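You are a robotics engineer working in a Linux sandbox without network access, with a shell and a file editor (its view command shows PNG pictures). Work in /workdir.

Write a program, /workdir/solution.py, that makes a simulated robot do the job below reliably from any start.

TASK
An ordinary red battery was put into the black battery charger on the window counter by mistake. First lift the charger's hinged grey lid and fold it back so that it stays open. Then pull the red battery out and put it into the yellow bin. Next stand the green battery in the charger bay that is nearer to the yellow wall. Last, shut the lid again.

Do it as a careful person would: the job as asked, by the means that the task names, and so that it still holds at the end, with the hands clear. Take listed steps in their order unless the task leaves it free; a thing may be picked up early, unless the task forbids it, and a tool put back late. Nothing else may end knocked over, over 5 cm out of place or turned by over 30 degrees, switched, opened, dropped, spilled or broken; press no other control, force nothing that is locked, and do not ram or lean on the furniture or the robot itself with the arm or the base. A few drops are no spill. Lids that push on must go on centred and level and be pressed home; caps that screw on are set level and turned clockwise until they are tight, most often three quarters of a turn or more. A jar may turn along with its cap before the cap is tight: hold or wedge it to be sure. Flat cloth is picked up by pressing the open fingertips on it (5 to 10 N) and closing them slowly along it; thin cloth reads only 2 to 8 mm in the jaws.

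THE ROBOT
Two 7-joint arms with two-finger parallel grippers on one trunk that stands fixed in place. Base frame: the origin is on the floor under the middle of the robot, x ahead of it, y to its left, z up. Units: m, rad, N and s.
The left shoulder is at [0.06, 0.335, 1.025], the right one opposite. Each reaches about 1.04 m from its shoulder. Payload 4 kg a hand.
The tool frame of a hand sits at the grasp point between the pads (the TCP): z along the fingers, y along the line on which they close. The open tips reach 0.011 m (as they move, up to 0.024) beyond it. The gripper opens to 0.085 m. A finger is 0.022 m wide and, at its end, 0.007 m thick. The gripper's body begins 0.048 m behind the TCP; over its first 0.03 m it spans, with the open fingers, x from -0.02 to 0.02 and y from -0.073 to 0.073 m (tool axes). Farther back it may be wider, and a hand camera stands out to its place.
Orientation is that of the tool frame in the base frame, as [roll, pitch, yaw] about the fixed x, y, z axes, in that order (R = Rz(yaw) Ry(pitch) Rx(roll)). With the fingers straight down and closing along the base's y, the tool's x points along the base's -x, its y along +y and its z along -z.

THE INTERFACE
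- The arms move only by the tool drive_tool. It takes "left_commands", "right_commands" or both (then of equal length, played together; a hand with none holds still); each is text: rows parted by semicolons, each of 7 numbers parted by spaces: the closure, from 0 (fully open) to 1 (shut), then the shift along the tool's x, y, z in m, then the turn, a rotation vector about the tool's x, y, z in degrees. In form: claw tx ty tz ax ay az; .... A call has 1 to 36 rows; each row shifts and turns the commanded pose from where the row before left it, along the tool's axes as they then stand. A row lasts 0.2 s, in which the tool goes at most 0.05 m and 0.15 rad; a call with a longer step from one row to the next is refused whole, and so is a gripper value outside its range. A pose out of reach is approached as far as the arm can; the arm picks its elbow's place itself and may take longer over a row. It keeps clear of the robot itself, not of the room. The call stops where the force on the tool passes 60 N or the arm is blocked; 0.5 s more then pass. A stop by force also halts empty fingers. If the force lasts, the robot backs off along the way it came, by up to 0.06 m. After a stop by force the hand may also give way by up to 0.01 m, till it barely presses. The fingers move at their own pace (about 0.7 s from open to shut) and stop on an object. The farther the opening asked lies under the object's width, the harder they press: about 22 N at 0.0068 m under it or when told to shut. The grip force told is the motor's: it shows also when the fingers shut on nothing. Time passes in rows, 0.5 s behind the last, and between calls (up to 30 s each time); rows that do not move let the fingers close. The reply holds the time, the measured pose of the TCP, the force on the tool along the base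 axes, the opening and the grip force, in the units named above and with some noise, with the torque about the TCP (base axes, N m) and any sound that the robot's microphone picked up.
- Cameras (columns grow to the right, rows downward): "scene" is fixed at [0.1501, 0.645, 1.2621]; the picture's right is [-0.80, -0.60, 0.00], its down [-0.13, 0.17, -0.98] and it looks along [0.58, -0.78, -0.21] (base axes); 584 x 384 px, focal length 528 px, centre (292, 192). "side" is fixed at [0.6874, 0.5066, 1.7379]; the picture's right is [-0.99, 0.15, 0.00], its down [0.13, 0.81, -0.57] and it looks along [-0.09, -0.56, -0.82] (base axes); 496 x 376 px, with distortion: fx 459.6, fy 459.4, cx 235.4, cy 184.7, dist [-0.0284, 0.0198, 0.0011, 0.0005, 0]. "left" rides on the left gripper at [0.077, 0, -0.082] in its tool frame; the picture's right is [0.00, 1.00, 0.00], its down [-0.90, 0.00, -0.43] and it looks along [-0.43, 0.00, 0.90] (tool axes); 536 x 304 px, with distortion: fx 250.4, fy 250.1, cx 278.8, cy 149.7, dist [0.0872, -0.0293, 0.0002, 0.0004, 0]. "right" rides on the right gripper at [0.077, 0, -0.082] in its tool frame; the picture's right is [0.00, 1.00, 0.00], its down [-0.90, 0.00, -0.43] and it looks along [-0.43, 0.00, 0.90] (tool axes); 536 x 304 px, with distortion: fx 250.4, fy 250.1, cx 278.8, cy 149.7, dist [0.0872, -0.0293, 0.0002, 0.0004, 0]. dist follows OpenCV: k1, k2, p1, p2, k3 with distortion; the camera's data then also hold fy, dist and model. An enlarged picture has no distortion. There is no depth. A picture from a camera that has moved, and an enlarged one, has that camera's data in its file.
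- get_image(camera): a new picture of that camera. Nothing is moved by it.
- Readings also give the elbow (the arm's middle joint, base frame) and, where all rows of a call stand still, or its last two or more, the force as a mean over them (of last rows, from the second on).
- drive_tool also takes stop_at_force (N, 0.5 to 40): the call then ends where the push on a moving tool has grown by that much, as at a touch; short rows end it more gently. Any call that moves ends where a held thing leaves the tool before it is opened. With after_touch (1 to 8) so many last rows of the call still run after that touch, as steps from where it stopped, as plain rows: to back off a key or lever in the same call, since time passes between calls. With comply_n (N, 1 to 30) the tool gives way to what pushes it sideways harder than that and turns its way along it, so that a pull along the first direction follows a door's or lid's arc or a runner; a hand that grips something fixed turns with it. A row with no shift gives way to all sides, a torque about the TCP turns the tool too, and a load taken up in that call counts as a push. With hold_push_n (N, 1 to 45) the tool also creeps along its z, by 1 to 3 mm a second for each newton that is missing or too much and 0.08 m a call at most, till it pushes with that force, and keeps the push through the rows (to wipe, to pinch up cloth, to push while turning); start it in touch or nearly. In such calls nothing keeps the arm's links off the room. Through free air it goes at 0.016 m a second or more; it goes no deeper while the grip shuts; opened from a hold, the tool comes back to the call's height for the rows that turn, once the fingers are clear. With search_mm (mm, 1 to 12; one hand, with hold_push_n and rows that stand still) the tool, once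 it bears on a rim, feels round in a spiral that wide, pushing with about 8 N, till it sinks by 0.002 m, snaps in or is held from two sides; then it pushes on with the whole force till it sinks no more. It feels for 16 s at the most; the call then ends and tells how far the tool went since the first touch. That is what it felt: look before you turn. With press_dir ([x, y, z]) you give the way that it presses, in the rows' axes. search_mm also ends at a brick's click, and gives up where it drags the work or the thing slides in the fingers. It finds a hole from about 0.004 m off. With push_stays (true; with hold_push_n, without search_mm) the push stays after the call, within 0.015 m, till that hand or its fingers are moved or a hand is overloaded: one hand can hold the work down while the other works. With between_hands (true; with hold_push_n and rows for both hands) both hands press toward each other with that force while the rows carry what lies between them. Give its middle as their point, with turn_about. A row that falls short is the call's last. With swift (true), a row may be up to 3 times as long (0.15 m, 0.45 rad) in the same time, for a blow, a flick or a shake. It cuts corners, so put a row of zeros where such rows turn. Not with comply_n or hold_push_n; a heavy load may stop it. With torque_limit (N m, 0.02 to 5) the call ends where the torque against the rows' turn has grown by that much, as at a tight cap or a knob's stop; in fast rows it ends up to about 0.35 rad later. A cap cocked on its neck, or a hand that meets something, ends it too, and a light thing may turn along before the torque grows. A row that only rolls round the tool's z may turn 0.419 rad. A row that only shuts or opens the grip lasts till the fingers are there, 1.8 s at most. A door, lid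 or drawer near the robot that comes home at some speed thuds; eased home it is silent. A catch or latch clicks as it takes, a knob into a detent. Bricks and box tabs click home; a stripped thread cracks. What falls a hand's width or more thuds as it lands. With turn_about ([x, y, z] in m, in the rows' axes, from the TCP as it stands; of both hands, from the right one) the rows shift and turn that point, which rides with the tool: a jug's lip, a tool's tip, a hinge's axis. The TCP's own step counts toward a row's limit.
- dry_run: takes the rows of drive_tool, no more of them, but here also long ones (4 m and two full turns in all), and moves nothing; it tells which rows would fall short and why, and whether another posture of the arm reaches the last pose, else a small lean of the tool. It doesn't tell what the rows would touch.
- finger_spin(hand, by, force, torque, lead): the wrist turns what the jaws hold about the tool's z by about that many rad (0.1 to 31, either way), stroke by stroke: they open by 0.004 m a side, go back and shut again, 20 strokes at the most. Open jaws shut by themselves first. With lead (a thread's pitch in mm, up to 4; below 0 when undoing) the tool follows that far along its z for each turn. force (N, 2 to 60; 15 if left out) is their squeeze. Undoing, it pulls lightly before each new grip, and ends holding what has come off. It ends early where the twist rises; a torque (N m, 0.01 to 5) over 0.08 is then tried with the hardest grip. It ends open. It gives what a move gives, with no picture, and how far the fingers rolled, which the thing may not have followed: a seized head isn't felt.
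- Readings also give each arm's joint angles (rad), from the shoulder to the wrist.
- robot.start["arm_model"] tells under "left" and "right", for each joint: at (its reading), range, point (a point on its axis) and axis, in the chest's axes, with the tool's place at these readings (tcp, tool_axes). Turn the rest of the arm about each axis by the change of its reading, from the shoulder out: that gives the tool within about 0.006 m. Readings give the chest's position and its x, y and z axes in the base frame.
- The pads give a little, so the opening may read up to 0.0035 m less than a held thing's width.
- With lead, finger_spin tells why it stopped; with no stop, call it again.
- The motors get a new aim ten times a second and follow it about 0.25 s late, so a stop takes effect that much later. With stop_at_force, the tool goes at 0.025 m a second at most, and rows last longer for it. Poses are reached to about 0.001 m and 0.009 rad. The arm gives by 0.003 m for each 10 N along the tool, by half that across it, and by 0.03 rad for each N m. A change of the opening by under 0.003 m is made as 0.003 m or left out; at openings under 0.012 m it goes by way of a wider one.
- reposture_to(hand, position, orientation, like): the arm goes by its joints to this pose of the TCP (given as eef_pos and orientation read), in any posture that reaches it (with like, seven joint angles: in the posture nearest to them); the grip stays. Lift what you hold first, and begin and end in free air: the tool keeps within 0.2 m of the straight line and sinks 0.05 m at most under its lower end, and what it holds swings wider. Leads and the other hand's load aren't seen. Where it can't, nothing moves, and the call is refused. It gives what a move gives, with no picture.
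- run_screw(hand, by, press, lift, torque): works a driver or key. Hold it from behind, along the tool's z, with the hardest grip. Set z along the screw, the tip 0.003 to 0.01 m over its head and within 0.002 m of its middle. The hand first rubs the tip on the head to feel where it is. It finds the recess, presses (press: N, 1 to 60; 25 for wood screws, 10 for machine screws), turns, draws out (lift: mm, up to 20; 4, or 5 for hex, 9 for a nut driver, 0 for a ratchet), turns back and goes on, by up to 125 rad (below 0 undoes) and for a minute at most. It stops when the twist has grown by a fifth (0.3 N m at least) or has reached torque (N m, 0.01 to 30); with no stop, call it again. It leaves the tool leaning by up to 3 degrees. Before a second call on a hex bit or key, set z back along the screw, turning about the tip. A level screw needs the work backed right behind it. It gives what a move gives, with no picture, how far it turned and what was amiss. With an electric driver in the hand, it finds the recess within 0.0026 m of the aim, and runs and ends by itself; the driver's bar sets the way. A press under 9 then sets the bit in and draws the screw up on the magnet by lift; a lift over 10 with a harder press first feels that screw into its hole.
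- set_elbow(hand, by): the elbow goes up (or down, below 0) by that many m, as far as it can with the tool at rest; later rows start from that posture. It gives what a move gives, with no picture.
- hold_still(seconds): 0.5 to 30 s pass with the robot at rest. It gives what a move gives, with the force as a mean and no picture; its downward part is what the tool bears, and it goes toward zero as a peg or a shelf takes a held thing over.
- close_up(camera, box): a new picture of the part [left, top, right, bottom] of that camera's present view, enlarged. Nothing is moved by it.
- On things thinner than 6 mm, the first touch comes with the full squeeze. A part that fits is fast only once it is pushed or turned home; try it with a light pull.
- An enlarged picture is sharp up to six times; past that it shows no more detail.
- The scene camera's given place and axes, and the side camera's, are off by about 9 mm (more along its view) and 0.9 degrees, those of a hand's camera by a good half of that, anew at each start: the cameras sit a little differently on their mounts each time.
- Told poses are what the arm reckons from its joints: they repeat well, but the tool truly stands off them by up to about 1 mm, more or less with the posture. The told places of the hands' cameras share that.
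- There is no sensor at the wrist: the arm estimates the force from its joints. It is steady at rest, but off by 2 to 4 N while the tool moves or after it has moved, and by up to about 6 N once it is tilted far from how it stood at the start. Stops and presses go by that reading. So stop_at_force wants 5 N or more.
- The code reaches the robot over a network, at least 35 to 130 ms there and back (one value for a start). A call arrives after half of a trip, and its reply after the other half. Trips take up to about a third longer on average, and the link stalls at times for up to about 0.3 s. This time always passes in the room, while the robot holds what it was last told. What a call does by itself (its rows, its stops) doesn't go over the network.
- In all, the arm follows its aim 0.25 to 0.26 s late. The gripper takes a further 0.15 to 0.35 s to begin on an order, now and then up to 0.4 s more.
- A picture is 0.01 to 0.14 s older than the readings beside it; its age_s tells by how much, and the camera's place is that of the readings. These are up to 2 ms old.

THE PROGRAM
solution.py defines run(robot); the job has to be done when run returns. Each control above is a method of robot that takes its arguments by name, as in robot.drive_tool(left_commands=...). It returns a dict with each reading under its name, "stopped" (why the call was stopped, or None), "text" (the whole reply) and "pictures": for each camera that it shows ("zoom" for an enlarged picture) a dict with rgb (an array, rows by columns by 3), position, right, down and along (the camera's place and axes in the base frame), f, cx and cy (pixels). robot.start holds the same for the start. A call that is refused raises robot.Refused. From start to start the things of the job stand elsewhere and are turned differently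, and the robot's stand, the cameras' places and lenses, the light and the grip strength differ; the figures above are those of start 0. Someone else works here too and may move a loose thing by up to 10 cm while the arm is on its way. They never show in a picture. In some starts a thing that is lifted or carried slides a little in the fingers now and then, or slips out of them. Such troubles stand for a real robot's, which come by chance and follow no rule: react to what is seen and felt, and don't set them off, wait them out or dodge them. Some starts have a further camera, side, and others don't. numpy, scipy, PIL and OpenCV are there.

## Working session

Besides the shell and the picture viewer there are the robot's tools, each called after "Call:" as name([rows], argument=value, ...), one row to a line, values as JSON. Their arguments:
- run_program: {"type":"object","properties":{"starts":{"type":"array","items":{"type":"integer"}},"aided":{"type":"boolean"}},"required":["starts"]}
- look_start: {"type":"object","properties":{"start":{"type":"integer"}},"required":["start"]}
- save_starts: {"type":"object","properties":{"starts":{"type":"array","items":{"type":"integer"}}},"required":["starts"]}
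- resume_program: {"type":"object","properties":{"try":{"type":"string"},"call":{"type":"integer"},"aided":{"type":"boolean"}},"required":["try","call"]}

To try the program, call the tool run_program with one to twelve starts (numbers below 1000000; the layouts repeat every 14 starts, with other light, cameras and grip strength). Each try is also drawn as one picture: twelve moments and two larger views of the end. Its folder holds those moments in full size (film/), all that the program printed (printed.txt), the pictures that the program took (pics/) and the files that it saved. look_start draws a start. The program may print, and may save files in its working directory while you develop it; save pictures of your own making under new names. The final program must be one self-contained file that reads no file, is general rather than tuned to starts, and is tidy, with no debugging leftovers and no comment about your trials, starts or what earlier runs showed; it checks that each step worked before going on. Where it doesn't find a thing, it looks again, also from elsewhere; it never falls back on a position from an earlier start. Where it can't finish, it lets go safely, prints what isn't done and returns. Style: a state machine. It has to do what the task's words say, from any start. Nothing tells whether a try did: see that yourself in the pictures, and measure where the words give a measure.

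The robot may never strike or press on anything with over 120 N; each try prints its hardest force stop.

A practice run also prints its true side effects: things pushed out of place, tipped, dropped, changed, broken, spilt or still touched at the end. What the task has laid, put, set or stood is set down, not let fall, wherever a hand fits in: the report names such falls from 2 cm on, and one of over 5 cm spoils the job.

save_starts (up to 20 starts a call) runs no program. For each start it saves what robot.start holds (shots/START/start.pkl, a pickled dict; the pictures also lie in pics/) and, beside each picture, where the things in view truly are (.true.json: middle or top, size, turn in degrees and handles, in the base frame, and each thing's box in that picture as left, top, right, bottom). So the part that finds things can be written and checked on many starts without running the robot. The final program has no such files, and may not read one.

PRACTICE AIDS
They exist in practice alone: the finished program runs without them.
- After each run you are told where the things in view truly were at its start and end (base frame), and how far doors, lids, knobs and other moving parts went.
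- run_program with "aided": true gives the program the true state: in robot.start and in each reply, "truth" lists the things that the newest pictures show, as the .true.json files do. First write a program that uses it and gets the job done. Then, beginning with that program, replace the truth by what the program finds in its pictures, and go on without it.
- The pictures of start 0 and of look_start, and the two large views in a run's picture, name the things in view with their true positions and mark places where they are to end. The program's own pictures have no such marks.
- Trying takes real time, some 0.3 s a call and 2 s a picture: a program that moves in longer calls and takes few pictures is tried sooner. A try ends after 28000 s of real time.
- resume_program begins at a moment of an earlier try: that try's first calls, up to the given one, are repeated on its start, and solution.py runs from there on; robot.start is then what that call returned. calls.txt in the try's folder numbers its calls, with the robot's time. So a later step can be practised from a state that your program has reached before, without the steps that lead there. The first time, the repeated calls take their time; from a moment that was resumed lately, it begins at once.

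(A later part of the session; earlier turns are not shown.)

```bash
cd /workdir && wc -l src/*.py && cat src/g_job.py
```

```text
   99 src/a_head.py
  171 src/b_view.py
  161 src/c_models.py
  282 src/d_find.py
  162 src/e_map.py
  229 src/f_arm.py
  404 src/g_job.py
 1508 total


# ---------------------------------------------------------------- the job

WORK_AREA = ((0.45, 1.05), (-0.45, 0.6))
LEFT_HOME = Pose(np.array([0.46, 0.32, 1.22]), aim(50))
RIGHT_HOME = Pose(np.array([0.36, -0.4, 1.22]), aim(20, 100))
RELEASE_OPENING = 0.045
NUDGES = 0.0013 * np.array([(0, 0, 0), (0, 0, 0), (1, 0, 0), (-1, 0, 0), (0, 1, 0), (0, -1, 0)])
MOST_VISITS = 8

State = Enum("State", "GET_READY SURVEY OPEN_LID TAKE_RED BIN_RED TAKE_GREEN SET_ASIDE STAND_GREEN SHUT_LID "
                      "RECOVER GIVE_UP END")


class Job:
    """Each state is a method that does one step, checks it and names the next state; trouble leads to RECOVER."""

    def __init__(self, robot):
        self.robot = robot
        self.left, self.right = Arm(robot, "left", LEFT_HOME), Arm(robot, "right", RIGHT_HOME)
        self.visits = Counter()
        self.level, self.clutter = COUNTER_HEIGHT, np.zeros((0, 3))
        self.charger = self.bin = self.wall_side = self.decoys = None
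        self.views, self.spots = [], {}
        self.held = None    # the colour of the battery in the left hand
        self.ready = self.red_in_bin = self.green_in_bay = False

    def run(self):
        state = State.GET_READY
        while state is not State.END:
            self.visits[state] += 1
            if self.visits[state] > MOST_VISITS:
                state = State.GIVE_UP
            try:
                state = getattr(self, state.name.lower())()
            except (Trouble, self.robot.Refused) as trouble:
                print(f"{state.name}: {trouble}")
                state = State.END if state is State.GIVE_UP else State.RECOVER

    def due(self):
        """The first step that is still to be done."""
        if self.held:
            return State.BIN_RED if self.held == "red" else State.STAND_GREEN
        if self.green_in_bay:
            return State.SHUT_LID
        if not self.charger.is_open:
            return State.OPEN_LID
        return State.TAKE_GREEN if self.red_in_bin else State.TAKE_RED

    # The states

    def get_ready(self):
        self.right.go_home(self.room())
        self.right.calibrate()
        self.left.unwind(self.room(), LEFT_HOME.axes)
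        self.left.calibrate()
        self.ready = True
        return State.SURVEY

    def survey(self):
        """Look over the counter from two rows of places, other ones each time."""
        offset = np.array([-0.02, 0.035, 0.02]) * (0, 1, -1)[(self.visits[State.SURVEY] - 1) % 3]
        ys = np.linspace(0.38, -0.12, 6)
        poses = [self.left.drawn_in(Pose(np.array([x, y, 1.22]) + offset, aim(tilt, 45 * (y - 0.335))))
                 for x, tilt, row in ((0.47, 50, ys), (0.58, 42, ys[::-1])) for y in row]
        if not self.held:
            self.left.grip(FULL_OPENING)
        views = []
        for pose in poses:
            self.left.travel(self.room(), [[pose]])
            views.append(self.left.look())

        charger = find_charger(views, self.level, WORK_AREA, 0.01)
        check(charger, "the charger is not to be seen")
        if abs(charger.place[2] - self.level) > 0.006:
            self.level = charger.place[2]
        self.charger = charger._replace(place=np.array([*charger.place[:2], self.level]))
        tub = find_bin(views, self.level, WORK_AREA)
        check(tub, "the yellow bin is not to be seen")
        self.bin = tub
        self.wall_side = self.wall_side or find_wall_side(views, self.charger, self.bin)
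        check(self.wall_side, "the yellow wall is not to be seen")

        reds = colour_spots(views, "red", self.level, WORK_AREA, 12)
        if self.decoys is None:
            self.decoys = [spot for spot in reds if distance(spot, self.charger.place) > 0.1]
        self.spots = {"red": [spot for spot in reds if all(distance(spot, decoy) > 0.03 for decoy in self.decoys)],
                      "green": colour_spots(views, "green", self.level, WORK_AREA, 3)}
        self.views = views
        self.map_clutter(self.charger, self.bin)
        return self.due()

    def open_lid(self):
        self.left.grip(0)
        self.watch_charger()
        if not self.charger.is_open:
            axes = self.approach_lid(lifting_path, 65, 0)
            self.recheck_charger(self.left.look())
            path = lifting_path(self.charger, axes)
            try:
                self.left.settle(path[0])
                self.left.follow(path[1:2], stop_at_force=10)
                self.left.drive(path[2:-1], stop_at_force=20)
            finally:
                self.left.drive([self.left.pose.shifted(-0.05 * axes[:, 2])])
            self.watch_charger()
            check(self.charger.is_open, "the lid does not stay open")
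        return self.due()

    def take_red(self):
        battery = self.look_into_bays("red")
        if battery is None and self.look_into_bin():
            return self.due()
        battery = battery or self.search("red")
        room = self.room_round(battery)
        self.take("red", battery, self.left.grasps(room, battery, HIGH_HOLDS if self.charger.bay_of(battery)
                                                   else HIGH_HOLDS + OTHER_HOLDS))
        return State.BIN_RED

    def bin_red(self):
        rim, room = self.bin.place + BIN_HEIGHT * Z, self.room()
        self.left.travel(room, [[pose] for pose in self.left.viewpoints(room, rim, 40, -20, 0.28)])
        self.watch_bin()
        poses, room = self.poses_in_bin(), self.room()
        above = (BIN_HEIGHT + 0.03) * Z
        goal = poses[self.left.travel(room, [[pose.shifted(above), pose] for pose in poses])]
        check(self.watch_bin() < 0.008, "the bin has been moved")
        self.left.follow([goal.shifted(0.012 * Z)], stop_at_force=TOUCH)
        self.put_down(goal)
        check(self.look_into_bin(), "the red battery does not show in the bin")
        return self.due()

    def take_green(self):
        battery = self.look_into_bays("green") or self.search("green")
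        if self.charger.bay_of(battery) == self.wall_side:
            self.green_in_bay = True
            return self.due()
        room = self.room_round(battery)
        grasps = self.left.grasps(room, battery, HIGH_HOLDS)
        if grasps:
            self.take("green", battery, grasps)
            return State.STAND_GREEN
        rests = self.handy_rests()
        grasps = (grasp for grasp in self.left.grasps(room, battery, OTHER_HOLDS)
                  if any(self.left.grasps(room, rest, [(0, grasp.hold)]) for _, rest in rests))
        self.take("green", battery, list(itertools.islice(grasps, 4)))
        return State.SET_ASIDE

    def set_aside(self):
        """Put the battery down where it can be taken again in a better hold."""
        room = self.room()
        choices = sorted(((cost + grasp.cost, rest, grasp.pose) for cost, rest in self.handy_rests()
                          for grasp in self.left.grasps(room, rest, [(0, self.left.load)])[:1]), key=lambda item: item[0])
        _, rest, goal = choices[self.left.travel(room, [[pose.shifted(HOVER), pose] for *_, pose in choices])]
        self.spots[self.held] = [rest.centre]
        self.left.follow([goal.shifted(0.012 * Z)], stop_at_force=TOUCH)
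        self.put_down(goal)
        return self.due()

    def stand_green(self):
        self.watch_charger()
        seat = self.charger.seat(self.wall_side)
        grasps = self.left.grasps(self.room(0), seat, [(0, self.left.load)], -10)
        if not grasps or not self.charger.is_open:
            return State.SET_ASIDE
        room, above = self.room(), (BAY_DEPTH + 0.01) * Z
        self.right.travel(room, [[Pose(seat.foot + [-0.1, -0.24, height], aim(70, 65))] for height in (0.17, 0.2)])
        self.left.travel(room, [[grasp.pose.shifted(above), grasp.pose] for grasp in grasps])
        for nudge in NUDGES:
            goal = self.line_up(above, nudge)
            if goal is None:
                self.right.go_home(room)
                return State.SET_ASIDE
            self.left.drive([goal.shifted(above), goal.shifted(-0.0035 * Z)], step=0.0012, stop_at_force=TOUCH)
            if self.left.pose.place[2] < goal.place[2] + 0.005:
                break
            self.left.follow([goal.shifted(above)], step=0.008)
        else:
            raise Trouble("the green battery does not go into the bay")
        self.let_go()
        self.right.go_home(room)
        self.green_in_bay = self.charger.bay_of(self.look_into_bays("green")) == self.wall_side
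        check(self.green_in_bay, "the green battery does not show in its bay")
        return self.due()

    def shut_lid(self):
        self.left.grip(0)
        self.watch_charger()
        if self.charger.is_shut:
            self.left.go_home(self.room())
            print("Done: the red battery is in the bin, the green one in the charger, and the lid is shut.")
            return State.END
        path = shutting_path(self.charger, self.approach_lid(shutting_path, 62, -12))
        self.left.follow(path[1:-1], stop_at_force=20)
        self.left.drive(path[-1:], step=0.001, stop_at_force=TOUCH)
        self.left.follow([self.left.pose.shifted(0.02 * Z)])
        self.charger = self.charger._replace(lid=0.0)
        return State.SHUT_LID

    def recover(self):
        """Get both hands into the open; a survey then tells how things stand."""
        if self.left.has_lost_load:
            self.left.load = self.held = None
        self.left.rise(self.room())
        self.right.go_home(self.room())
        self.left.unwind(self.room(), LEFT_HOME.axes)
        return State.SURVEY if self.ready else State.GET_READY

    def give_up(self):
        steps = {"put the red battery into the bin": self.red_in_bin, "stand the green battery in its bay": self.green_in_bay,
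                 "shut the lid": False}
        print("Not done: " + "; ".join(step for step, done in steps.items() if not done) + ".")
        if self.held and not self.left.has_lost_load:
            self.set_aside()
        self.left.load = self.held = None
        self.right.go_home(self.room())
        self.left.go_home(self.room())
        return State.END

    # What stands where

    def room(self, bay_height=LENGTH, extra=()):
        """The map with all that is known; bay_height is how high the bays are taken to be filled, None for no charger."""
        solids = list(extra) + (self.bin.walls() if self.bin else [])
        if self.charger and bay_height is not None:
            solids += self.charger.solids(bay_height)
        return Room(self.level, self.clutter, solids)

    def map_clutter(self, *known):
        """Map what the survey's pictures show, leaving out the things whose shapes and places are known."""
        for view in self.views:
            view.hide([thing.points() for thing in known])
        self.clutter = point_cloud(self.views, self.level)

    def room_round(self, battery):
        """The map without a battery that is to be taken."""
        if self.charger.bay_of(battery):
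            return self.room(0)
        self.map_clutter(battery)
        return self.room(BAY_DEPTH)

    def watch_charger(self, tilt=55):
        """Go and see exactly where the charger and its lid stand; return the picture."""
        room, middle = self.room(), self.charger.place + 0.075 * Z
        self.left.travel(room, [[pose] for pose in self.left.viewpoints(room, middle, tilt, 0, clear_from=0.15)])
        view = self.left.look(np.vstack([self.charger._replace(lid=lid).points() for lid in (0, LID_OPEN)]))
        place = np.array([*self.charger.place[:2], self.level])
        found = track_charger([view], [place], [self.charger.yaw], np.linspace(0, LID_OPEN, 9), (0.012, 0.012))
        check(found, "the charger is not where it was")
        self.charger = found
        return view

    def recheck_charger(self, view):
        found, support = fit_charger([view], self.charger._replace(place=np.array([*self.charger.place[:2], self.level])))
        check(support > 0.55 and distance(found.place, self.charger.place) < 0.008, "the charger is not where it was")
        self.charger = found

    def watch_bin(self):
        """See where the bin stands; tell how far that is from where it was thought to be."""
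        area = [(middle - 0.13, middle + 0.13) for middle in self.bin.place[:2]]
        before, found = self.bin, find_bin([self.left.look()], self.level, area)
        check(found, "the bin is not where it was")
        self.bin = found
        return distance(before.place, found.place) + 0.1 * abs(np.sin(np.radians(before.yaw - found.yaw)))

    def look_into_bays(self, colour):
        """The battery of this colour if it stands in one of the bays, else None."""
        self.watch_charger()
        check(self.charger.is_open, "the lid is not open")
        view = self.left.look(np.vstack([self.charger.seat(side).points() for side in (-1, 1)]))
        found = (find_seated([view], colour, self.charger, side) for side in (self.wall_side, -self.wall_side))
        return next(filter(None, found), None)

    def look_into_bin(self):
        """Whether the red battery shows in the bin from straight above."""
        room = self.room()
        self.left.grip(FULL_OPENING)
        self.left.travel(room, [[pose] for pose in self.left.viewpoints(room, self.bin.place + 0.02 * Z, 20, -30, 0.33)])
        self.red_in_bin = shows_inside(self.left.look(self.bin.points()), "red", self.bin)
        return self.red_in_bin

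    def search(self, colour):
        """Look closely from three sides at the places where the survey saw the colour, till one holds the battery."""
        room = self.room()
        for spot in self.spots[colour][:4]:
            views = []
            for heading in (40, 0, -40):
                poses = [pose for pose in self.left.viewpoints(room, spot, 50, heading) if
                         all(distance(pose.world(self.left.camera.place), view.origin) > 0.07 for view in views)]
                if poses:
                    self.left.travel(room, [[pose] for pose in poses])
                    views.append(self.left.look(spot + box(*[(-0.035, 0.035)] * 3)))
            battery = find_battery(views, colour, spot, self.level)
            if battery:
                return battery
        raise Trouble(f"the {colour} battery is not to be seen")

    # Handling

    def approach_lid(self, make_path, tilt, heading):
        """Go to the start of the best path for working the lid; return the tool's axes for it."""
        room, body, choices = self.room(None), self.left.body, []
        for lean, swing in itertools.product((0, 4, -4), (0, -12, 12, -24, 24)):
            path = make_path(self.charger, aim(tilt + lean, self.charger.yaw + heading + swing))
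            cost = max(room.risk(pose.world(body)) for pose in path) + abs(lean) / 10 + abs(swing) / 30
            if np.isfinite(cost) and not any(map(self.left.overreach, path)):
                choices.append((cost, path))
        paths = [path for _, path in sorted(choices, key=lambda choice: choice[0])]
        return paths[self.left.travel(self.room(), paths)][0].axes

    def take(self, colour, battery, grasps):
        """Take a battery with the best of the grasps, making sure on the way that it stays where it is."""
        check(grasps, f"the hand cannot get at the {colour} battery")
        opening = opening_for(grasps[0].hold)
        grasps = [grasp for grasp in grasps if opening_for(grasp.hold) == opening]
        self.left.grip(opening)
        paths = [[grasp.pose.shifted(HOVER), grasp.pose] for grasp in grasps]
        _, hold, goal = grasps[self.left.travel(self.room(extra=[battery.points()]), paths)]
        for height in (HOVER, 0 * Z):
            seen = refind_battery(self.left.look(battery.centre + box(*[(-0.03, 0.03)] * 3)), battery)
            check(seen, f"the {colour} battery is not where it was")
            if height.any():
                goal, battery = goal.shifted((seen.centre - battery.centre) * [1, 1, 0]), seen
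                self.left.settle(goal.shifted(HOVER))
                self.left.follow([goal], step=0.004, stop_at_force=TOUCH)
        self.left.grip(0)
        if abs(self.left.opening - (2 * RADIUS if opening == OPEN_ACROSS else LENGTH)) > 0.005:
            self.left.grip(opening)
            raise Trouble(f"the fingers did not close on the {colour} battery")
        self.left.load, self.held = hold, colour
        self.left.follow([goal.shifted(HOVER)], step=0.008)

    def poses_in_bin(self):
        """The safe tool poses at which the held battery touches the bin's floor, the best first."""
        room, load, choices = self.room(), self.left.load.points(), []
        hand = hand_points(max(RELEASE_OPENING, round(self.left.opening + 0.02, 2)))
        for tilt, heading in itertools.product(range(5, 46, 10), range(-90, 61, 15)):
            axes = aim(tilt, heading)
            lowest = (load @ axes[2]).min()
            if (hand @ axes[2]).min() < lowest + 0.003:
                continue
            for spot in grid((-0.02, 0, 0.02), np.linspace(-0.05, 0.05, 5), [BIN_FLOOR]):
                pose = Pose(self.bin.pose.world(spot) - axes @ self.left.load.centre * [1, 1, 0] - lowest * Z, axes)
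                if not self.left.overreach(pose.shifted((BIN_HEIGHT + 0.03) * Z)):
                    choices.append((room.risk(pose.world(np.vstack([hand, load]))) + 3 * np.linalg.norm(spot)
                                    + turn_between(axes, aim(30, -30)) / 90, pose))
        return [pose for cost, pose in sorted(choices, key=lambda choice: choice[0]) if np.isfinite(cost)]

    def handy_rests(self):
        """Poses on free parts of the counter from which a battery can be taken for the bay, each with its cost."""
        room, (x, y, _) = self.room(), self.charger.place
        places = grid(np.arange(self.bin.place[0] + 0.03, x, 0.01), y + np.arange(-0.25, 0.25, 0.01), [self.level])
        places = np.array([place for place in places if not self.bin.holds(place)])
        return [(grasp.cost, rest) for place in room.free_places(places, 4) for rest in resting_poses(place)
                for grasp in self.left.grasps(room, rest, HIGH_HOLDS)[:1]]

    def put_down(self, goal):
        """Lower the held battery till it touches, which is to be near the goal, and let go of it."""
        self.left.drive([goal.shifted(-0.008 * Z)], step=0.0015, stop_at_force=TOUCH)
        check(self.left.pose.place[2] < goal.place[2] + 0.011, "the battery met something too early")
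        self.let_go()

    def let_go(self):
        self.left.load = self.held = None
        self.left.grip(max(RELEASE_OPENING, self.left.opening + 0.02))
        self.left.follow([self.left.pose.shifted(HOVER)], step=0.01)

    def measure_hold(self):
        """See with both cameras how the battery lies in the fingers and where the charger stands."""
        tool, left, right = self.left.pose, self.left, self.right
        fingers = [tool.world(part) for part in finger_parts(left.opening)]
        self.recheck_charger(left.look())
        wide = right.look(self.charger.points(), right.blind_spots() + left.blind_spots()
                          + [tool.world(part) for part in BODY_PARTS])
        from_right, support = fit_charger([wide], self.charger, height_doubt=0.003)
        check(support > 0.45, "the right camera does not show the charger clearly")
        around = left.load.out_of(tool).centre + box(*[(-0.032, 0.032)] * 3)
        front, side = left.look(around, fingers), right.look(around, fingers)
        side.origin = side.origin + self.charger.place - from_right.place
        hold, support = find_held(front, side, tool, left.load, self.held)
        check(support > 0.45, "the battery does not show clearly in the fingers")
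        left.load = hold

    def line_up(self, above, nudge):
        """Bring the battery upright over its bay; return the tool's pose for seating it, None if the hold won't do."""
        for _ in range(4):
            self.measure_hold()
            tool, seat = self.left.pose, self.charger.seat(self.wall_side)
            axis = tool.axes @ self.left.load.axis
            axes = Rotation.align_vectors([Z], [axis])[0].as_matrix() @ tool.axes
            goal = Pose(seat.centre + nudge - axes @ self.left.load.centre, axes)
            tips = goal.world(np.vstack(finger_parts(self.left.opening)))[:, 2].min()
            short = max(seat.foot[2] + BAY_DEPTH + 0.002 - tips, 0)
            if short > 0.008 or not 20 < angle_between(axes[:, 2], -Z) < 75 or self.left.overreach(goal.shifted(above)):
                return None
            self.left.settle(goal.shifted(above))
            if distance(tool.place, goal.place + above) < 0.003 and angle_between(axis, Z) < 3:
                break
        return goal.shifted(short * Z)


def run(robot):
    Job(robot).run()
```

```bash
cd /workdir && cat src/f_arm.py src/a_head.py
```

```text
# ---------------------------------------------------------------- an arm with its camera

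REACH, WRIST = 0.72, 0.3095     # from the shoulder to the wrist at most, and from there to the TCP
EASY_POSTURE = [0.0, 0.2, 0.0, 1.7, 0.0, 0.8, 0.0]
LOW_ELBOW = 1.12
HOVER = 0.05 * Z
TOUCH = 6.0

Grasp = namedtuple("Grasp", "cost hold pose")


def twist_and_swing(start, end):
    """Split a change of tool axes into a roll about the fingers (rad) and a swing of the fingers."""
    change = Rotation.from_matrix(start.T @ end)
    *_, along, scalar = change.as_quat()
    twist = np.radians(wrap(np.degrees(2 * np.arctan2(along, scalar))))
    return twist, (change * Rotation.from_rotvec(-twist * Z)).as_rotvec()


def between(start, end, step, extra_roll=0.0):
    """Poses on the way from one pose to another, none more than a row apart."""
    twist, swing = twist_and_swing(start.axes, end.axes)
    twist += extra_roll
    count = int(np.ceil(max(distance(start.place, end.place) / step, np.hypot(twist, np.linalg.norm(swing)) / 0.13, 1)))
    return [Pose(start.place + share * (end.place - start.place),
                 start.axes @ (Rotation.from_rotvec(share * swing) * Rotation.from_rotvec(share * twist * Z)).as_matrix())
            for share in np.arange(1, count + 1) / count]


def turn_between(a, b):
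    return float(np.degrees(Rotation.from_matrix(a.T @ b).magnitude()))


class Arm:
    def __init__(self, robot, side, home):
        self.robot, self.side, self.home, self.reading = robot, side, home, robot.start
        self.shoulder = np.array(robot.start["chest position"]) + [0.06, 0.335 if side == "left" else -0.335, 0]
        self.claw, self.mount = 0.0, np.zeros(6)
        self.load = None    # the battery in the fingers, in the tool frame
        self.lens = View(robot.start["pictures"][side])
        self.camera = Pose(self.pose.local(self.lens.origin), self.pose.axes.T @ self.lens.axes)

    @property
    def pose(self):
        return Pose(np.array(self.reading[self.side + "_eef_pos"], float),
                    Rotation.from_euler("xyz", self.reading[self.side + "_orientation"]).as_matrix())

    @property
    def opening(self):
        return max(self.reading[self.side + "_opening"], 0.0)

    @property
    def body(self):
        """Points all over the hand and its load, in the tool frame."""
        hand = hand_points(round(self.opening, 2))
        return hand if self.load is None else np.vstack([hand, self.load.points()])

    @property
    def has_lost_load(self):
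        return self.load is not None and self.opening < RADIUS

    # Moving

    def commands(self, poses):
        rows = []
        for before, after in zip([self.pose] + poses, poses):
            spin = Rotation.from_matrix(before.axes.T @ after.axes).as_rotvec(degrees=True)
            rows.append(" ".join(f"{v:.5f}" for v in (self.claw, *before.local(after.place), *spin)))
        return {self.side + "_commands": "; ".join(rows)}

    def drive(self, way, step=0.035, **options):
        """Drive through the poses of a way, till its end or till the robot stops."""
        poses = [self.pose]
        for goal in way:
            poses += between(poses[-1], goal, step)
        for first in range(1, len(poses), 36):
            self.reading = self.robot.drive_tool(**self.commands(poses[first:first + 36]), **options)
            check(not self.has_lost_load, "the battery slipped out of the fingers")
            if self.reading["stopped"]:
                return

    def follow(self, way, **options):
        """Drive a way and insist on arriving."""
        self.drive(way, **options)
        check(distance(self.pose.place, way[-1].place) < 0.005 and turn_between(self.pose.axes, way[-1].axes) < 3,
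              f"the {self.side} hand did not get where it was sent")

    def settle(self, goal):
        for _ in range(3):
            if distance(self.pose.place, goal.place) > 0.0004 or turn_between(self.pose.axes, goal.axes) > 0.5:
                self.follow([goal], step=0.01)

    def grip(self, opening):
        self.claw = float(np.clip(1 - opening / FULL_OPENING, 0, 1))
        self.drive([self.pose])

    # Planning

    def to_wrist(self, pose):
        return pose.place - WRIST * pose.axes[:, 2] - self.shoulder

    def overreach(self, pose):
        """By how much, on the level, a pose lies beyond the arm's reach."""
        x, y, z = self.to_wrist(pose)
        return max(np.hypot(x, y) - np.sqrt(max(REACH ** 2 - z ** 2, 0)), 0)

    def drawn_in(self, pose):
        """A pose brought within reach: by leaning the hand while it is steep, then by coming nearer."""
        outward = unit(self.to_wrist(pose) * [1, 1, 0])
        while self.overreach(pose) and pose.axes[:, 2] @ outward < 0.5:
            pose = Pose(pose.place, turn(np.cross(outward, Z), 1) @ pose.axes)
        return pose.shifted(-self.overreach(pose) * outward)

    def can_follow(self, way):
        poses = way[::-(len(way) // 36 + 1)][::-1]
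        return "fall short" not in self.robot.dry_run(**self.commands(poses))["text"]

    def ladder(self, room, pose):
        """Poses that rise from a pose; they leave the upright only for the reach's sake, and only in the clear."""
        rungs, body = [pose], self.body
        while rungs[-1].place[2] < self.home.place[2] - 0.01:
            above = rungs[-1].shifted(0.015 * Z)
            if self.overreach(above) and room.gap(self.drawn_in(above).world(body)) < 0.01:
                break
            rungs.append(self.drawn_in(above))
        return rungs

    def ways(self, room, goal):
        """The lowest clear ways to a pose, up, across and down: rolling the short way round, then the long one."""
        body, ladders = self.body, (self.ladder(room, self.pose), self.ladder(room, goal))
        twist = twist_and_swing(self.pose.axes, goal.axes)[0]
        for extra_roll in [0.0] + [-2 * np.pi * np.sign(twist)] * int(abs(twist) > 1):
            for height in np.arange(room.level, self.home.place[2] + 0.03, 0.015):
                up, down = (rungs[:max(sum(rung.place[2] <= height for rung in rungs), 1)] for rungs in ladders)
                across = [self.drawn_in(pose) for pose in between(up[-1], down[-1], 0.03, extra_roll)]
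                if all(room.is_open(pose.world(body)) for pose in [up[-1]] + across):
                    yield up[1:] + across + down[::-1][1:]
                    break

    def rise(self, room):
        self.drive(self.ladder(room, self.pose), step=0.02)

    def unwind(self, room, axes):
        """Go to an easy posture over the home place, with the given tool axes."""
        self.rise(room)
        check(self.pose.place[2] > self.home.place[2] - 0.06, f"the {self.side} hand cannot rise")
        self.drive([self.drawn_in(pose) for pose in between(self.pose, Pose(self.home.place, self.pose.axes), 0.03)])
        goal = self.drawn_in(Pose(self.home.place, axes))
        self.reading = self.robot.reposture_to(hand=self.side, position=goal.place.tolist(), like=EASY_POSTURE,
                                               orientation=Rotation.from_matrix(axes).as_euler("xyz").tolist())

    def travel(self, room, paths):
        """Go to the start of the first of these paths that the arm can follow to its end; tell which it is."""
        if self.reading[self.side + "_elbow"][2] < LOW_ELBOW:
            self.reading = self.robot.set_elbow(hand=self.side, by=0.15)
        for index, path in enumerate(paths[:4]):
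            for unwound in (False, True):
                if unwound:
                    self.unwind(room, path[0].axes)
                for way in self.ways(room, path[0]):
                    if self.can_follow(way + path[1:]):
                        self.follow(way)
                        return index
        raise Trouble(f"there is no safe way for the {self.side} hand")

    def go_home(self, room):
        self.travel(room, [[self.home]])

    def grasps(self, room, battery, holds, heading=None):
        """The safe tool poses that have a battery in one of the holds, the best first."""
        easy = aim(45, heading_of(battery.centre - self.shoulder) if heading is None else heading)
        found = []
        for penalty, hold in holds:
            for pose in poses_for(hold, battery):
                if pose.axes[2, 2] < -0.4 and not self.overreach(pose.shifted(HOVER)):
                    cost = (penalty + room.risk(pose.world(hand_points(opening_for(hold))))
                            + turn_between(easy, pose.axes) / 60 + 2 * abs(pose.axes[2, 1]))
                    found += [Grasp(cost, hold, pose)] * int(np.isfinite(cost))
        return sorted(found, key=lambda grasp: grasp.cost)

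    def viewpoints(self, room, target, tilt, heading, span=0.3, clear_from=0.03):
        """Safe tool poses that show a target from about this tilt and heading, the nearest to them first."""
        sight, body = self.camera.world(span * unit(Z - 0.17 * Y)), self.body
        angles = sorted(itertools.product(range(10, 61, 5), range(-70, 71, 10)),
                        key=lambda angles: np.hypot((angles[0] - tilt) * 1.5, angles[1] - heading))
        poses = (Pose(target - aim(*pair) @ sight, aim(*pair)) for pair in angles)
        return [pose for pose in poses if not self.overreach(pose) and room.is_open(pose.world(body))
                and room.in_sight(pose.world(self.camera.place), target, clear_from)]

    # Seeing

    def blind_spots(self):
        """The convex parts that hide the room: the fingers, and the load with some play."""
        parts = finger_parts(self.opening)
        if self.load is not None:
            parts.append(self.load.section(*((along * (LENGTH / 2 + 0.003), RADIUS + 0.003) for along in (-1, 1))))
        return [self.pose.world(part) for part in parts]

    def picture(self, points=None):
        """A picture from the hand's camera, enlarged round the points if any are given."""
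        if points is None:
            return self.robot.get_image(camera=self.side)["pictures"][self.side]
        seen = self.camera.local(self.pose.local(points))
        seen = Rotation.from_rotvec(self.mount[3:]).inv().apply(seen - self.mount[:3])
        pixels = self.lens.centre + self.lens.f * seen[:, :2] / np.maximum(seen[:, 2:], 0.01)
        size = np.array(self.lens.free.shape[::-1])
        half = size / 2 * np.clip((1.15 * np.ptp(pixels, axis=0) / size).max(), 1 / 6, 1)
        middle = np.clip((pixels.min(0) + pixels.max(0)) / 2, half, size - half)
        frame = [int(round(v)) for v in (*(middle - half), *(middle + half))]
        return self.robot.close_up(camera=self.side, box=frame)["pictures"]["zoom"]

    def look(self, points=None, hidden=None):
        view = View(self.picture(points), self.mount)
        view.hide(self.blind_spots() if hidden is None else hidden, int(0.013 * view.f))
        return view

    def calibrate(self):
        """Learn how the camera really sits from its view of the pads, against several backgrounds if need be."""
        for opening, tilt in ((0.04, 0), (0.05, -15), (0.034, 15)):
            self.claw = 1 - opening / FULL_OPENING
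            self.follow([Pose(self.home.place, self.home.axes @ turn(Y, tilt))] * 4)
            pads = self.pose.world(box((PAD_SIDE, PAD_SIDE), (-0.036, 0.036), (-0.025, 0.03)))
            mount = find_mount(View(self.picture(pads)), self.pose, self.opening)
            if mount is not None:
                self.mount = mount
                return
        raise Trouble(f"the {self.side} camera does not show the fingers clearly")
"""Swap the red battery in the charger for the green one.

The left hand does the work and finds everything with its own camera; the right hand
only lends its camera for a look from the side.  Job, at the end, is the state machine.
"""
import functools
import itertools
from collections import Counter, namedtuple
from enum import Enum

import cv2
import numpy as np
from scipy.spatial import cKDTree
from scipy.spatial.transform import Rotation

X, Y, Z = np.eye(3)


class Trouble(Exception):
    """A step did not go as it should."""


def check(condition, complaint):
    if not condition:
        raise Trouble(complaint)


# ---------------------------------------------------------------- geometry

def unit(v):
    return v / np.linalg.norm(v)


def turn(axis, degrees):
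    return Rotation.from_rotvec(np.radians(degrees) * np.asarray(axis, float)).as_matrix()


def angle_between(a, b):
    return float(np.degrees(np.arccos(np.clip(unit(a) @ unit(b), -1, 1))))


def heading_of(v):
    return float(np.degrees(np.arctan2(v[1], v[0])))


def distance(a, b):
    return float(np.linalg.norm(a - b))


def wrap(degrees):
    return (degrees + 180) % 360 - 180


def aim(tilt, heading=0.0):
    """Tool axes with the fingers tilted from straight down toward a heading, camera on top."""
    return turn(Z, heading) @ turn(Y, -tilt) @ np.diag([1.0, -1.0, -1.0])


def square_to(axis):
    """Two unit vectors that make a right-handed frame with the axis."""
    first = unit(np.cross(X if abs(axis[0]) < 0.8 else Y, axis))
    return first, np.cross(axis, first)


class Pose(namedtuple("Pose", "place axes")):
    def world(self, points):
        return points @ self.axes.T + self.place

    def local(self, points):
        return (points - self.place) @ self.axes

    def shifted(self, by):
        return Pose(self.place + by, self.axes)


def grid(*ranges):
    return np.stack(np.meshgrid(*ranges, indexing="ij"), -1).reshape(-1, len(ranges))


ROUND = np.array([unit(np.array(v, float)) for v in itertools.product((0, 0.5, 1), repeat=3) if max(v) == 1])


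def box(xs, ys, zs, radius=0.0):
    """The corners of a box, rounded with the given radius."""
    corners = np.array(list(itertools.product(sorted(xs), sorted(ys), sorted(zs))), float)
    if not radius:
        return corners
    signs = np.array(list(itertools.product((-1, 1), repeat=3)))
    return (corners[:, None] + radius * signs[:, None] * (ROUND - 1)).reshape(-1, 3)


def rings(centre, axis, levels, count=32):
    """Circles round an axis; levels holds (place along the axis, radius) pairs."""
    u, v = square_to(axis)
    phase = np.arange(count)[:, None] * 2 * np.pi / count
    circle = np.cos(phase) * u + np.sin(phase) * v
    return np.vstack([centre + along * axis + radius * circle for along, radius in levels])
```

```bash
cd /workdir && cat src/d_find.py
```

```text
# ---------------------------------------------------------------- finding things

def ramp(values, low, high):
    return np.clip((values - low) / (high - low), 0, 1).astype(np.float32)


def shades(view):
    """Hue in degrees, saturation and brightness, against the white of the counter."""
    pixels = view.rgb[view.free > 0]
    grey = pixels[np.ptp(pixels, axis=1) < 0.3 * pixels.max(1)]
    grey = grey if len(grey) > 0.1 * len(pixels) else pixels
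    bright = grey[grey.mean(1) >= np.percentile(grey.mean(1), 70)]
    white = np.maximum(np.median(bright, axis=0), 1)
    white = np.maximum(white, 0.8 * white.max())
    return cv2.split(cv2.cvtColor((view.rgb / white).astype(np.float32), cv2.COLOR_RGB2HSV))


def likeness(view, colour):
    """How much each pixel has the colour, from 0 to 1."""
    hue, saturation, brightness = shades(view)
    if colour == "dark":
        return ramp(brightness, 0.7, 0.45) * ramp(saturation * brightness, 0.2, 0.12)
    middle, width, pale, full = {"yellow": (44, 19, 0.45, 0.6), "green": (100, 38, 0.15, 0.35),
                                 "red": (0, 17, 0.35, 0.55)}[colour]
    return (ramp(np.abs(wrap(hue - middle)), width + 4, width - 4) * ramp(saturation, pale, full)
            * ramp(saturation * brightness, 0.05, 0.1))


def score_places(views, images, places, inside, outside):
    """For each place of a thing, how well points that move with it fall on and off what the images mark."""
    score = np.zeros(len(places))
    for view, image in zip(views, images):
        signed = (2 * image - 1) * view.free
        for points, sign in ((inside, 1), (outside, -1)):
            score += sign * sample(signed, view.project(places[:, None] + points)).mean(1)
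    return score


def find_mount(view, tool, opening):
    """How a hand camera sits off its told place, from the pads in its picture; None if they aren't clear."""
    tip, inner = tip_reach(opening), opening / 2
    along = np.linspace(tip - 0.035, tip - 0.013, 5)
    light = np.vstack([grid([0.0116], inner + np.array([0.0021, 0.005]), along),
                       grid([0.0116], inner + np.linspace(0.0021, 0.005, 5), [tip - 0.036])])
    dark = np.vstack([grid([0.0116], inner + np.array([0.0, 0.0072]), along),
                      grid([0.0116], inner + np.linspace(0.0021, 0.005, 5), [tip - 0.0385])])
    light, dark = (tool.world(np.vstack([points, points * [1, -1, 1]])) for points in (light, dark))
    across = np.arange(-0.012, 0.0121, 0.0006)
    shifts = grid(across, across, np.arange(-0.02, 0.0201, 0.002))
    grey = np.sqrt(np.minimum(view.rgb.mean(2), 160) / 160)
    best = shifts[score_places([view], [grey], -shifts @ view.axes.T, light, dark).argmax()]
    told = Pose(*view.told)

    def model(values):
        true = Pose(told.world(values[:3]), told.axes @ Rotation.from_rotvec(values[3:6]).as_matrix())
        return [Piece(told.world(true.local(tool.world(face)))) for face in pad_faces(opening + values[6])]

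    fit = fit_outline([view], model, [0] * 6 + [0.0003], [0.005, 0.005, 0.007] + [0.006] * 3 + [0.0004],
                      (0.0015, 0.001, 0.0005, 0.0003, 0.0002), start=[*best, 0, 0, 0, 0.0003])
    return fit.values[:6] if fit.support > 0.7 and fit.count > 60 else None


def fit_charger(views, guess, reaches=(0.006, 0.003, 0.0015, 0.0007, 0.0005), height_doubt=0.001):
    def charger(values):
        return Charger(values[:3], *values[3:])

    fit = fit_outline(views, lambda values: charger(values).pieces(), [*guess.place, guess.yaw, guess.lid],
                      [0.01, 0.01, height_doubt, 5, 10], reaches)
    return charger(fit.values), fit.support * (fit.count > 40)


def peaks(places, score, count, apart):
    """The best places that lie apart from each other."""
    score, found = score.copy(), []
    while len(found) < count and np.isfinite(score.max()):
        found.append(places[score.argmax()])
        score[np.linalg.norm(places - found[-1], axis=1) < apart] = -np.inf
    return found


def slide_outline(views, pieces, shifts, gap):
    """For each shift of the pieces, how clearly the brightness steps across their outlines."""
    score, count = np.zeros(len(shifts)), 20
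    for view in views:
        marks = outline(view, pieces, 8.0)
        if len(marks):
            corners, share = np.vstack([piece.points for piece in pieces]), marks[:, 2:3]
            points = corners[marks[:, 0].astype(int)] * (1 - share) + corners[marks[:, 1].astype(int)] * share
            pixels = view.project(shifts[:, None] + points)
            across = marks[:, 3:5] * max(gap * view.f / view.depth(points).mean(), 2.0)
            light = np.log(view.rgb.mean(2) + 20) * view.free
            outer, inner = (sample(light, pixels + sign * across, cv2.INTER_NEAREST) for sign in (1, -1))
            step = np.clip(outer - inner, -1, 1) * (outer * inner > 0)
            score += np.where(marks[:, 5] == 0, np.abs(step), step * marks[:, 5]).sum(1)
            count += len(marks)
    return score / count


def track_charger(views, places, yaws, lids, span, height_doubt=0.001):
    """The charger near one of some places, turns and lid angles, or None."""
    shifts, guesses = grid(*(np.arange(-half, half + 1e-6, 0.004) for half in span), [0.0]), []
    for place, yaw, lid in itertools.product(places, yaws, lids):
        score = slide_outline(views, Charger(place, yaw, lid).pieces(), shifts, 0.003)
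        guesses.append((score.max(), Charger(place + shifts[score.argmax()], yaw, lid)))
    guesses.sort(key=lambda guess: -guess[0])
    fits = [fit_charger(views, guess, (0.01, 0.006, 0.004, 0.002, 0.001, 0.0006), height_doubt)
            for _, guess in guesses[:3]]
    found, support = max(fits, key=lambda fit: fit[1])
    return found if support > 0.6 else None


def find_charger(views, level, area, height_doubt=0.001):
    """The charger within an area (ranges of x and y), or None."""
    places = grid(*(np.arange(low, high, 0.01) for low, high in area), [level])
    base = grid((-0.05, -0.01, 0.04), (-0.055, 0, 0.055), [0.035])
    around = np.vstack([grid([-0.085], (-0.06, -0.02, 0.02, 0.06), [0.0]), grid((-0.05, -0.02), (-0.095, 0.095), [0.02])])
    score = score_places(views, [likeness(view, "dark") for view in views], places, base, around)
    for place in peaks(places, score, 4, 0.1):
        found = track_charger(views, [place], range(-30, 31, 10), np.linspace(0, LID_OPEN, 5), (0.06, 0.024), height_doubt)
        if found:
            return found
    return None


def find_bin(views, level, area):
    """The yellow bin within an area, or None."""
    images = [likeness(view, "yellow") for view in views]
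    places = grid(*(np.arange(low, high, 0.01) for low, high in area), [level])
    border = np.array([spot for spot in grid(np.linspace(-1, 1, 4), np.linspace(-1, 1, 5)) if np.abs(spot).max() == 1])
    inside, outside = (np.column_stack([border * (BIN_HALF + margin), np.full(len(border), BIN_HEIGHT)])
                       for margin in (-0.01, 0.014))
    guesses = []
    for yaw in range(-90, 90, 10):
        score = score_places(views, images, places, inside @ turn(Z, -yaw), outside @ turn(Z, -yaw))
        guesses.append((score.max(), *places[score.argmax(), :2], yaw))

    def box_at(values):
        return Bin(np.array([*values[:2], level]), values[2])

    fits = [fit_outline(views, lambda values: [Piece(box_at(values).points())], guess[1:], [0.02, 0.02, 10],
                        (0.015, 0.008, 0.004, 0.002, 0.001)) for guess in sorted(guesses)[-3:]]
    fit = max(fits, key=lambda fit: fit.support)
    found = box_at(fit.values)
    covered = [view.cover([found.points()]) * view.free for view in views]
    yellow = sum((image * mask).sum() for image, mask in zip(images, covered)) / max(sum(map(np.sum, covered)), 1)
    return found if fit.support > 0.4 and fit.count > 50 and yellow > 0.5 else None


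def find_wall_side(views, charger, tub):
    """1 if the yellow wall is to the left of the charger, -1 if to its right, None if it doesn't show."""
    votes = []
    for view in views:
        wall = (likeness(view, "yellow") > 0.5) & (view.free > view.cover([tub.points()], 6))
        spots = charger.pose.local(view.on_level(np.argwhere(wall)[:, ::-1], charger.place[2]))
        votes += list(np.sign(spots[spots[:, 0] > -0.25, 1]))
    return int(np.sign(sum(votes))) if abs(sum(votes)) > max(2000, len(votes) / 2) else None


def colour_spots(views, colour, level, area, count):
    """Places over the counter at which several pictures agree on the colour, the likeliest first."""
    places = grid(*(np.arange(low, high, 0.006) for low, high in area), level + np.arange(0.015, 0.125, 0.012))
    score = np.zeros(len(places))
    for view in views:
        image = cv2.GaussianBlur(likeness(view, colour) * view.free, (0, 0), 0.005 * view.f / 0.45)
        score += sample(image, view.project(places[:, None]))[:, 0]
    score *= 1 - 1.5 * (places[:, 2] - level)
    return peaks(places, np.where(score > 0.35, score, -np.inf), count, 0.05)


def sleeve_score(views, images, battery, shifts):
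    """For each shift, the share of the sleeve's visible area that has the colour, less a toll on that area."""
    normals = rings(np.zeros(3), battery.axis, [(0, 1)] * 4, 12)
    points = rings(battery.centre, battery.axis, [(along, RADIUS) for along in np.linspace(*SLEEVE, 9)[1::2]], 12)
    score = np.zeros(len(shifts))
    for view, image in zip(views, images):
        facing = normals @ unit(view.origin - battery.centre)
        seen = facing > 0.15
        if seen.any():
            score += sample(image, view.project(shifts[:, None] + points[seen])) @ facing[seen] / 15
    return score / len(views)


def fit_battery(views, guess, reaches=(0.003, 0.002, 0.001, 0.0005), doubt=(0.005, 0.005, 0.005, 5, 5),
                hinge=None, parts=slice(None)):
    """The battery near a guess, and its support.

    The doubts are those of its centre, of its lean about the hinge and of its lean across that.
    """
    hinge = square_to(guess.axis)[0] if hinge is None else hinge

    def battery(values):
        return Battery(values[:3], turn(hinge, values[3]) @ turn(np.cross(guess.axis, hinge), values[4]) @ guess.axis)

    fit = fit_outline(views, lambda values: battery(values).pieces()[parts], [*guess.centre, 0, 0], doubt, reaches)
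    return battery(fit.values), fit.support * (fit.count > 15)


def guess_battery(views, colour, spot):
    """The pose that best explains the colour round a spot, but for which end is which."""
    images = [(likeness(view, colour) - 0.3) * view.free for view in views]
    axes = [Z] + [turn(Z, heading) @ turn(Y, -slope) @ X for slope, headings in
                  ((0, range(0, 180, 15)), (25, range(0, 360, 30)), (55, range(0, 360, 45))) for heading in headings]
    middle, best = np.mean(SLEEVE), (-np.inf, None)
    for axis in axes:
        battery = Battery(spot - middle * axis, axis)
        for step, count in ((0.006, 3), (0.002, 2)):
            shifts = grid(*[step * np.arange(-count, count + 1)] * 3)
            score = sleeve_score(views, images, battery, shifts)
            battery = Battery(battery.centre + shifts[score.argmax()], axis)
        leaning = 0.1 < axis[2] < 0.9
        best = max(best, (score.max() * (0.9 if leaning else 1), battery), key=lambda item: item[0])
    return best[1]


def at_rest(battery, level):
    """The battery set exactly upright or level, and onto the counter, where it is nearly so."""
    if abs(battery.axis[2]) > 0.985:
        axis, height = Z * np.sign(battery.axis[2]), level + LENGTH / 2
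    elif abs(battery.axis[2]) < 0.13:
        axis, height = unit(battery.axis * [1, 1, 0]), level + RADIUS
    else:
        return battery
    return Battery(np.array([*battery.centre[:2], height]) if battery.centre[2] < height + 0.004 else battery.centre, axis)


def find_battery(views, colour, spot, level):
    """The battery near a spot, from close pictures; None if what is there isn't one."""
    around = spot + box(*[(-0.02, 0.02)] * 3)
    shown = [(likeness(view, colour) * view.cover([around]) * view.free).sum() * (view.depth(spot) / view.f) ** 2
             for view in views]
    views = [view for view, area in zip(views, shown) if area > max(0.3 * max(shown), 5e-5)]
    if len(views) < 2:
        return None
    guess = guess_battery(views, colour, spot)
    flipped = Battery(guess.centre + 2 * np.mean(SLEEVE) * guess.axis, -guess.axis)
    fits = [fit_battery(views, battery, (0.004, 0.003, 0.002, 0.001, 0.0006)) for battery in (guess, flipped)]
    battery, support = max(fits, key=lambda fit: fit[1])
    return at_rest(battery, level) if support > 0.45 else None


def find_seated(views, colour, charger, side):
    """The battery of this colour if it stands upright on the floor of that bay, else None."""
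    seated = charger.seat(side)
    band = seated.section((0.003, RADIUS), (0.007, RADIUS))
    shares = [sample(likeness(view, colour), view.project(band[None])[:, (band - seated.centre)[:, :2]
                     @ unit((view.origin - seated.centre)[:2]) > RADIUS / 3]).mean() for view in views]
    battery, support = fit_battery(views, seated, doubt=(0.002, 0.002, 0.003, 0.5, 0.5), parts=slice(1, 3))
    found = max(shares) > 0.15 and support > 0.5 and distance(battery.centre, seated.centre) < 0.005
    return Battery(np.array([*battery.centre[:2], seated.centre[2]]), Z) if found else None


def refind_battery(view, battery):
    """The battery if one close picture shows it where it was, give or take a little; else None."""
    parts = slice(1, 3) if battery.axis[2] > 0.95 else slice(None)
    found, support = fit_battery([view], battery, doubt=(0.003, 0.003, 0.0005, 0.5, 0.5), parts=parts)
    return found if support > 0.55 and distance(found.centre, battery.centre) < 0.005 else None


def shows_inside(view, colour, tub):
    """Whether a patch of the colour, as large as a good part of a battery, shows through the bin's mouth."""
    mouth = tub.pose.world(box(*((BIN_HALF - 0.004)[:, None] * [-1, 1]), (BIN_HEIGHT, BIN_HEIGHT)))
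    patch = spread(np.uint8(likeness(view, colour) > 0.5) * view.cover([mouth]) * view.free, -1)
    return patch.sum() * (view.depth(tub.place) / view.f) ** 2 > 4e-5


def find_held(front, side, tool, hold, colour):
    """How a battery really lies in the fingers, from the hand's own picture and one from the side."""
    image = (likeness(side, colour) - 0.3) * side.free
    shifts = grid(np.arange(-0.016, 0.0161, 0.001), [0.0], np.arange(-0.016, 0.0161, 0.001)) @ tool.axes.T
    hinge, guesses = tool.axes[:, 1], []
    for lean in range(-42, 43, 3):
        battery = Battery(GRIP_POINT + turn(Y, lean) @ (hold.centre - GRIP_POINT), turn(Y, lean) @ hold.axis).out_of(tool)
        score = (sleeve_score([side], [image], battery, shifts)
                 + 0.3 * slide_outline([front], battery.pieces()[2:3], shifts, 0.0008))
        guesses.append((score.max(), Battery(battery.centre + shifts[score.argmax()], battery.axis)))
    guesses.sort(key=lambda guess: -guess[0])
    fits = [fit_battery([front, side], guess, (0.002, 0.001, 0.0007, 0.0004), (0.003, 0.003, 0.003, 5, 0.3), hinge)
            for guess in [hold.out_of(tool)] + [guess for _, guess in guesses[:3]]]
    battery, support = max(fits, key=lambda fit: fit[1])
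    return battery.into(tool), support
```

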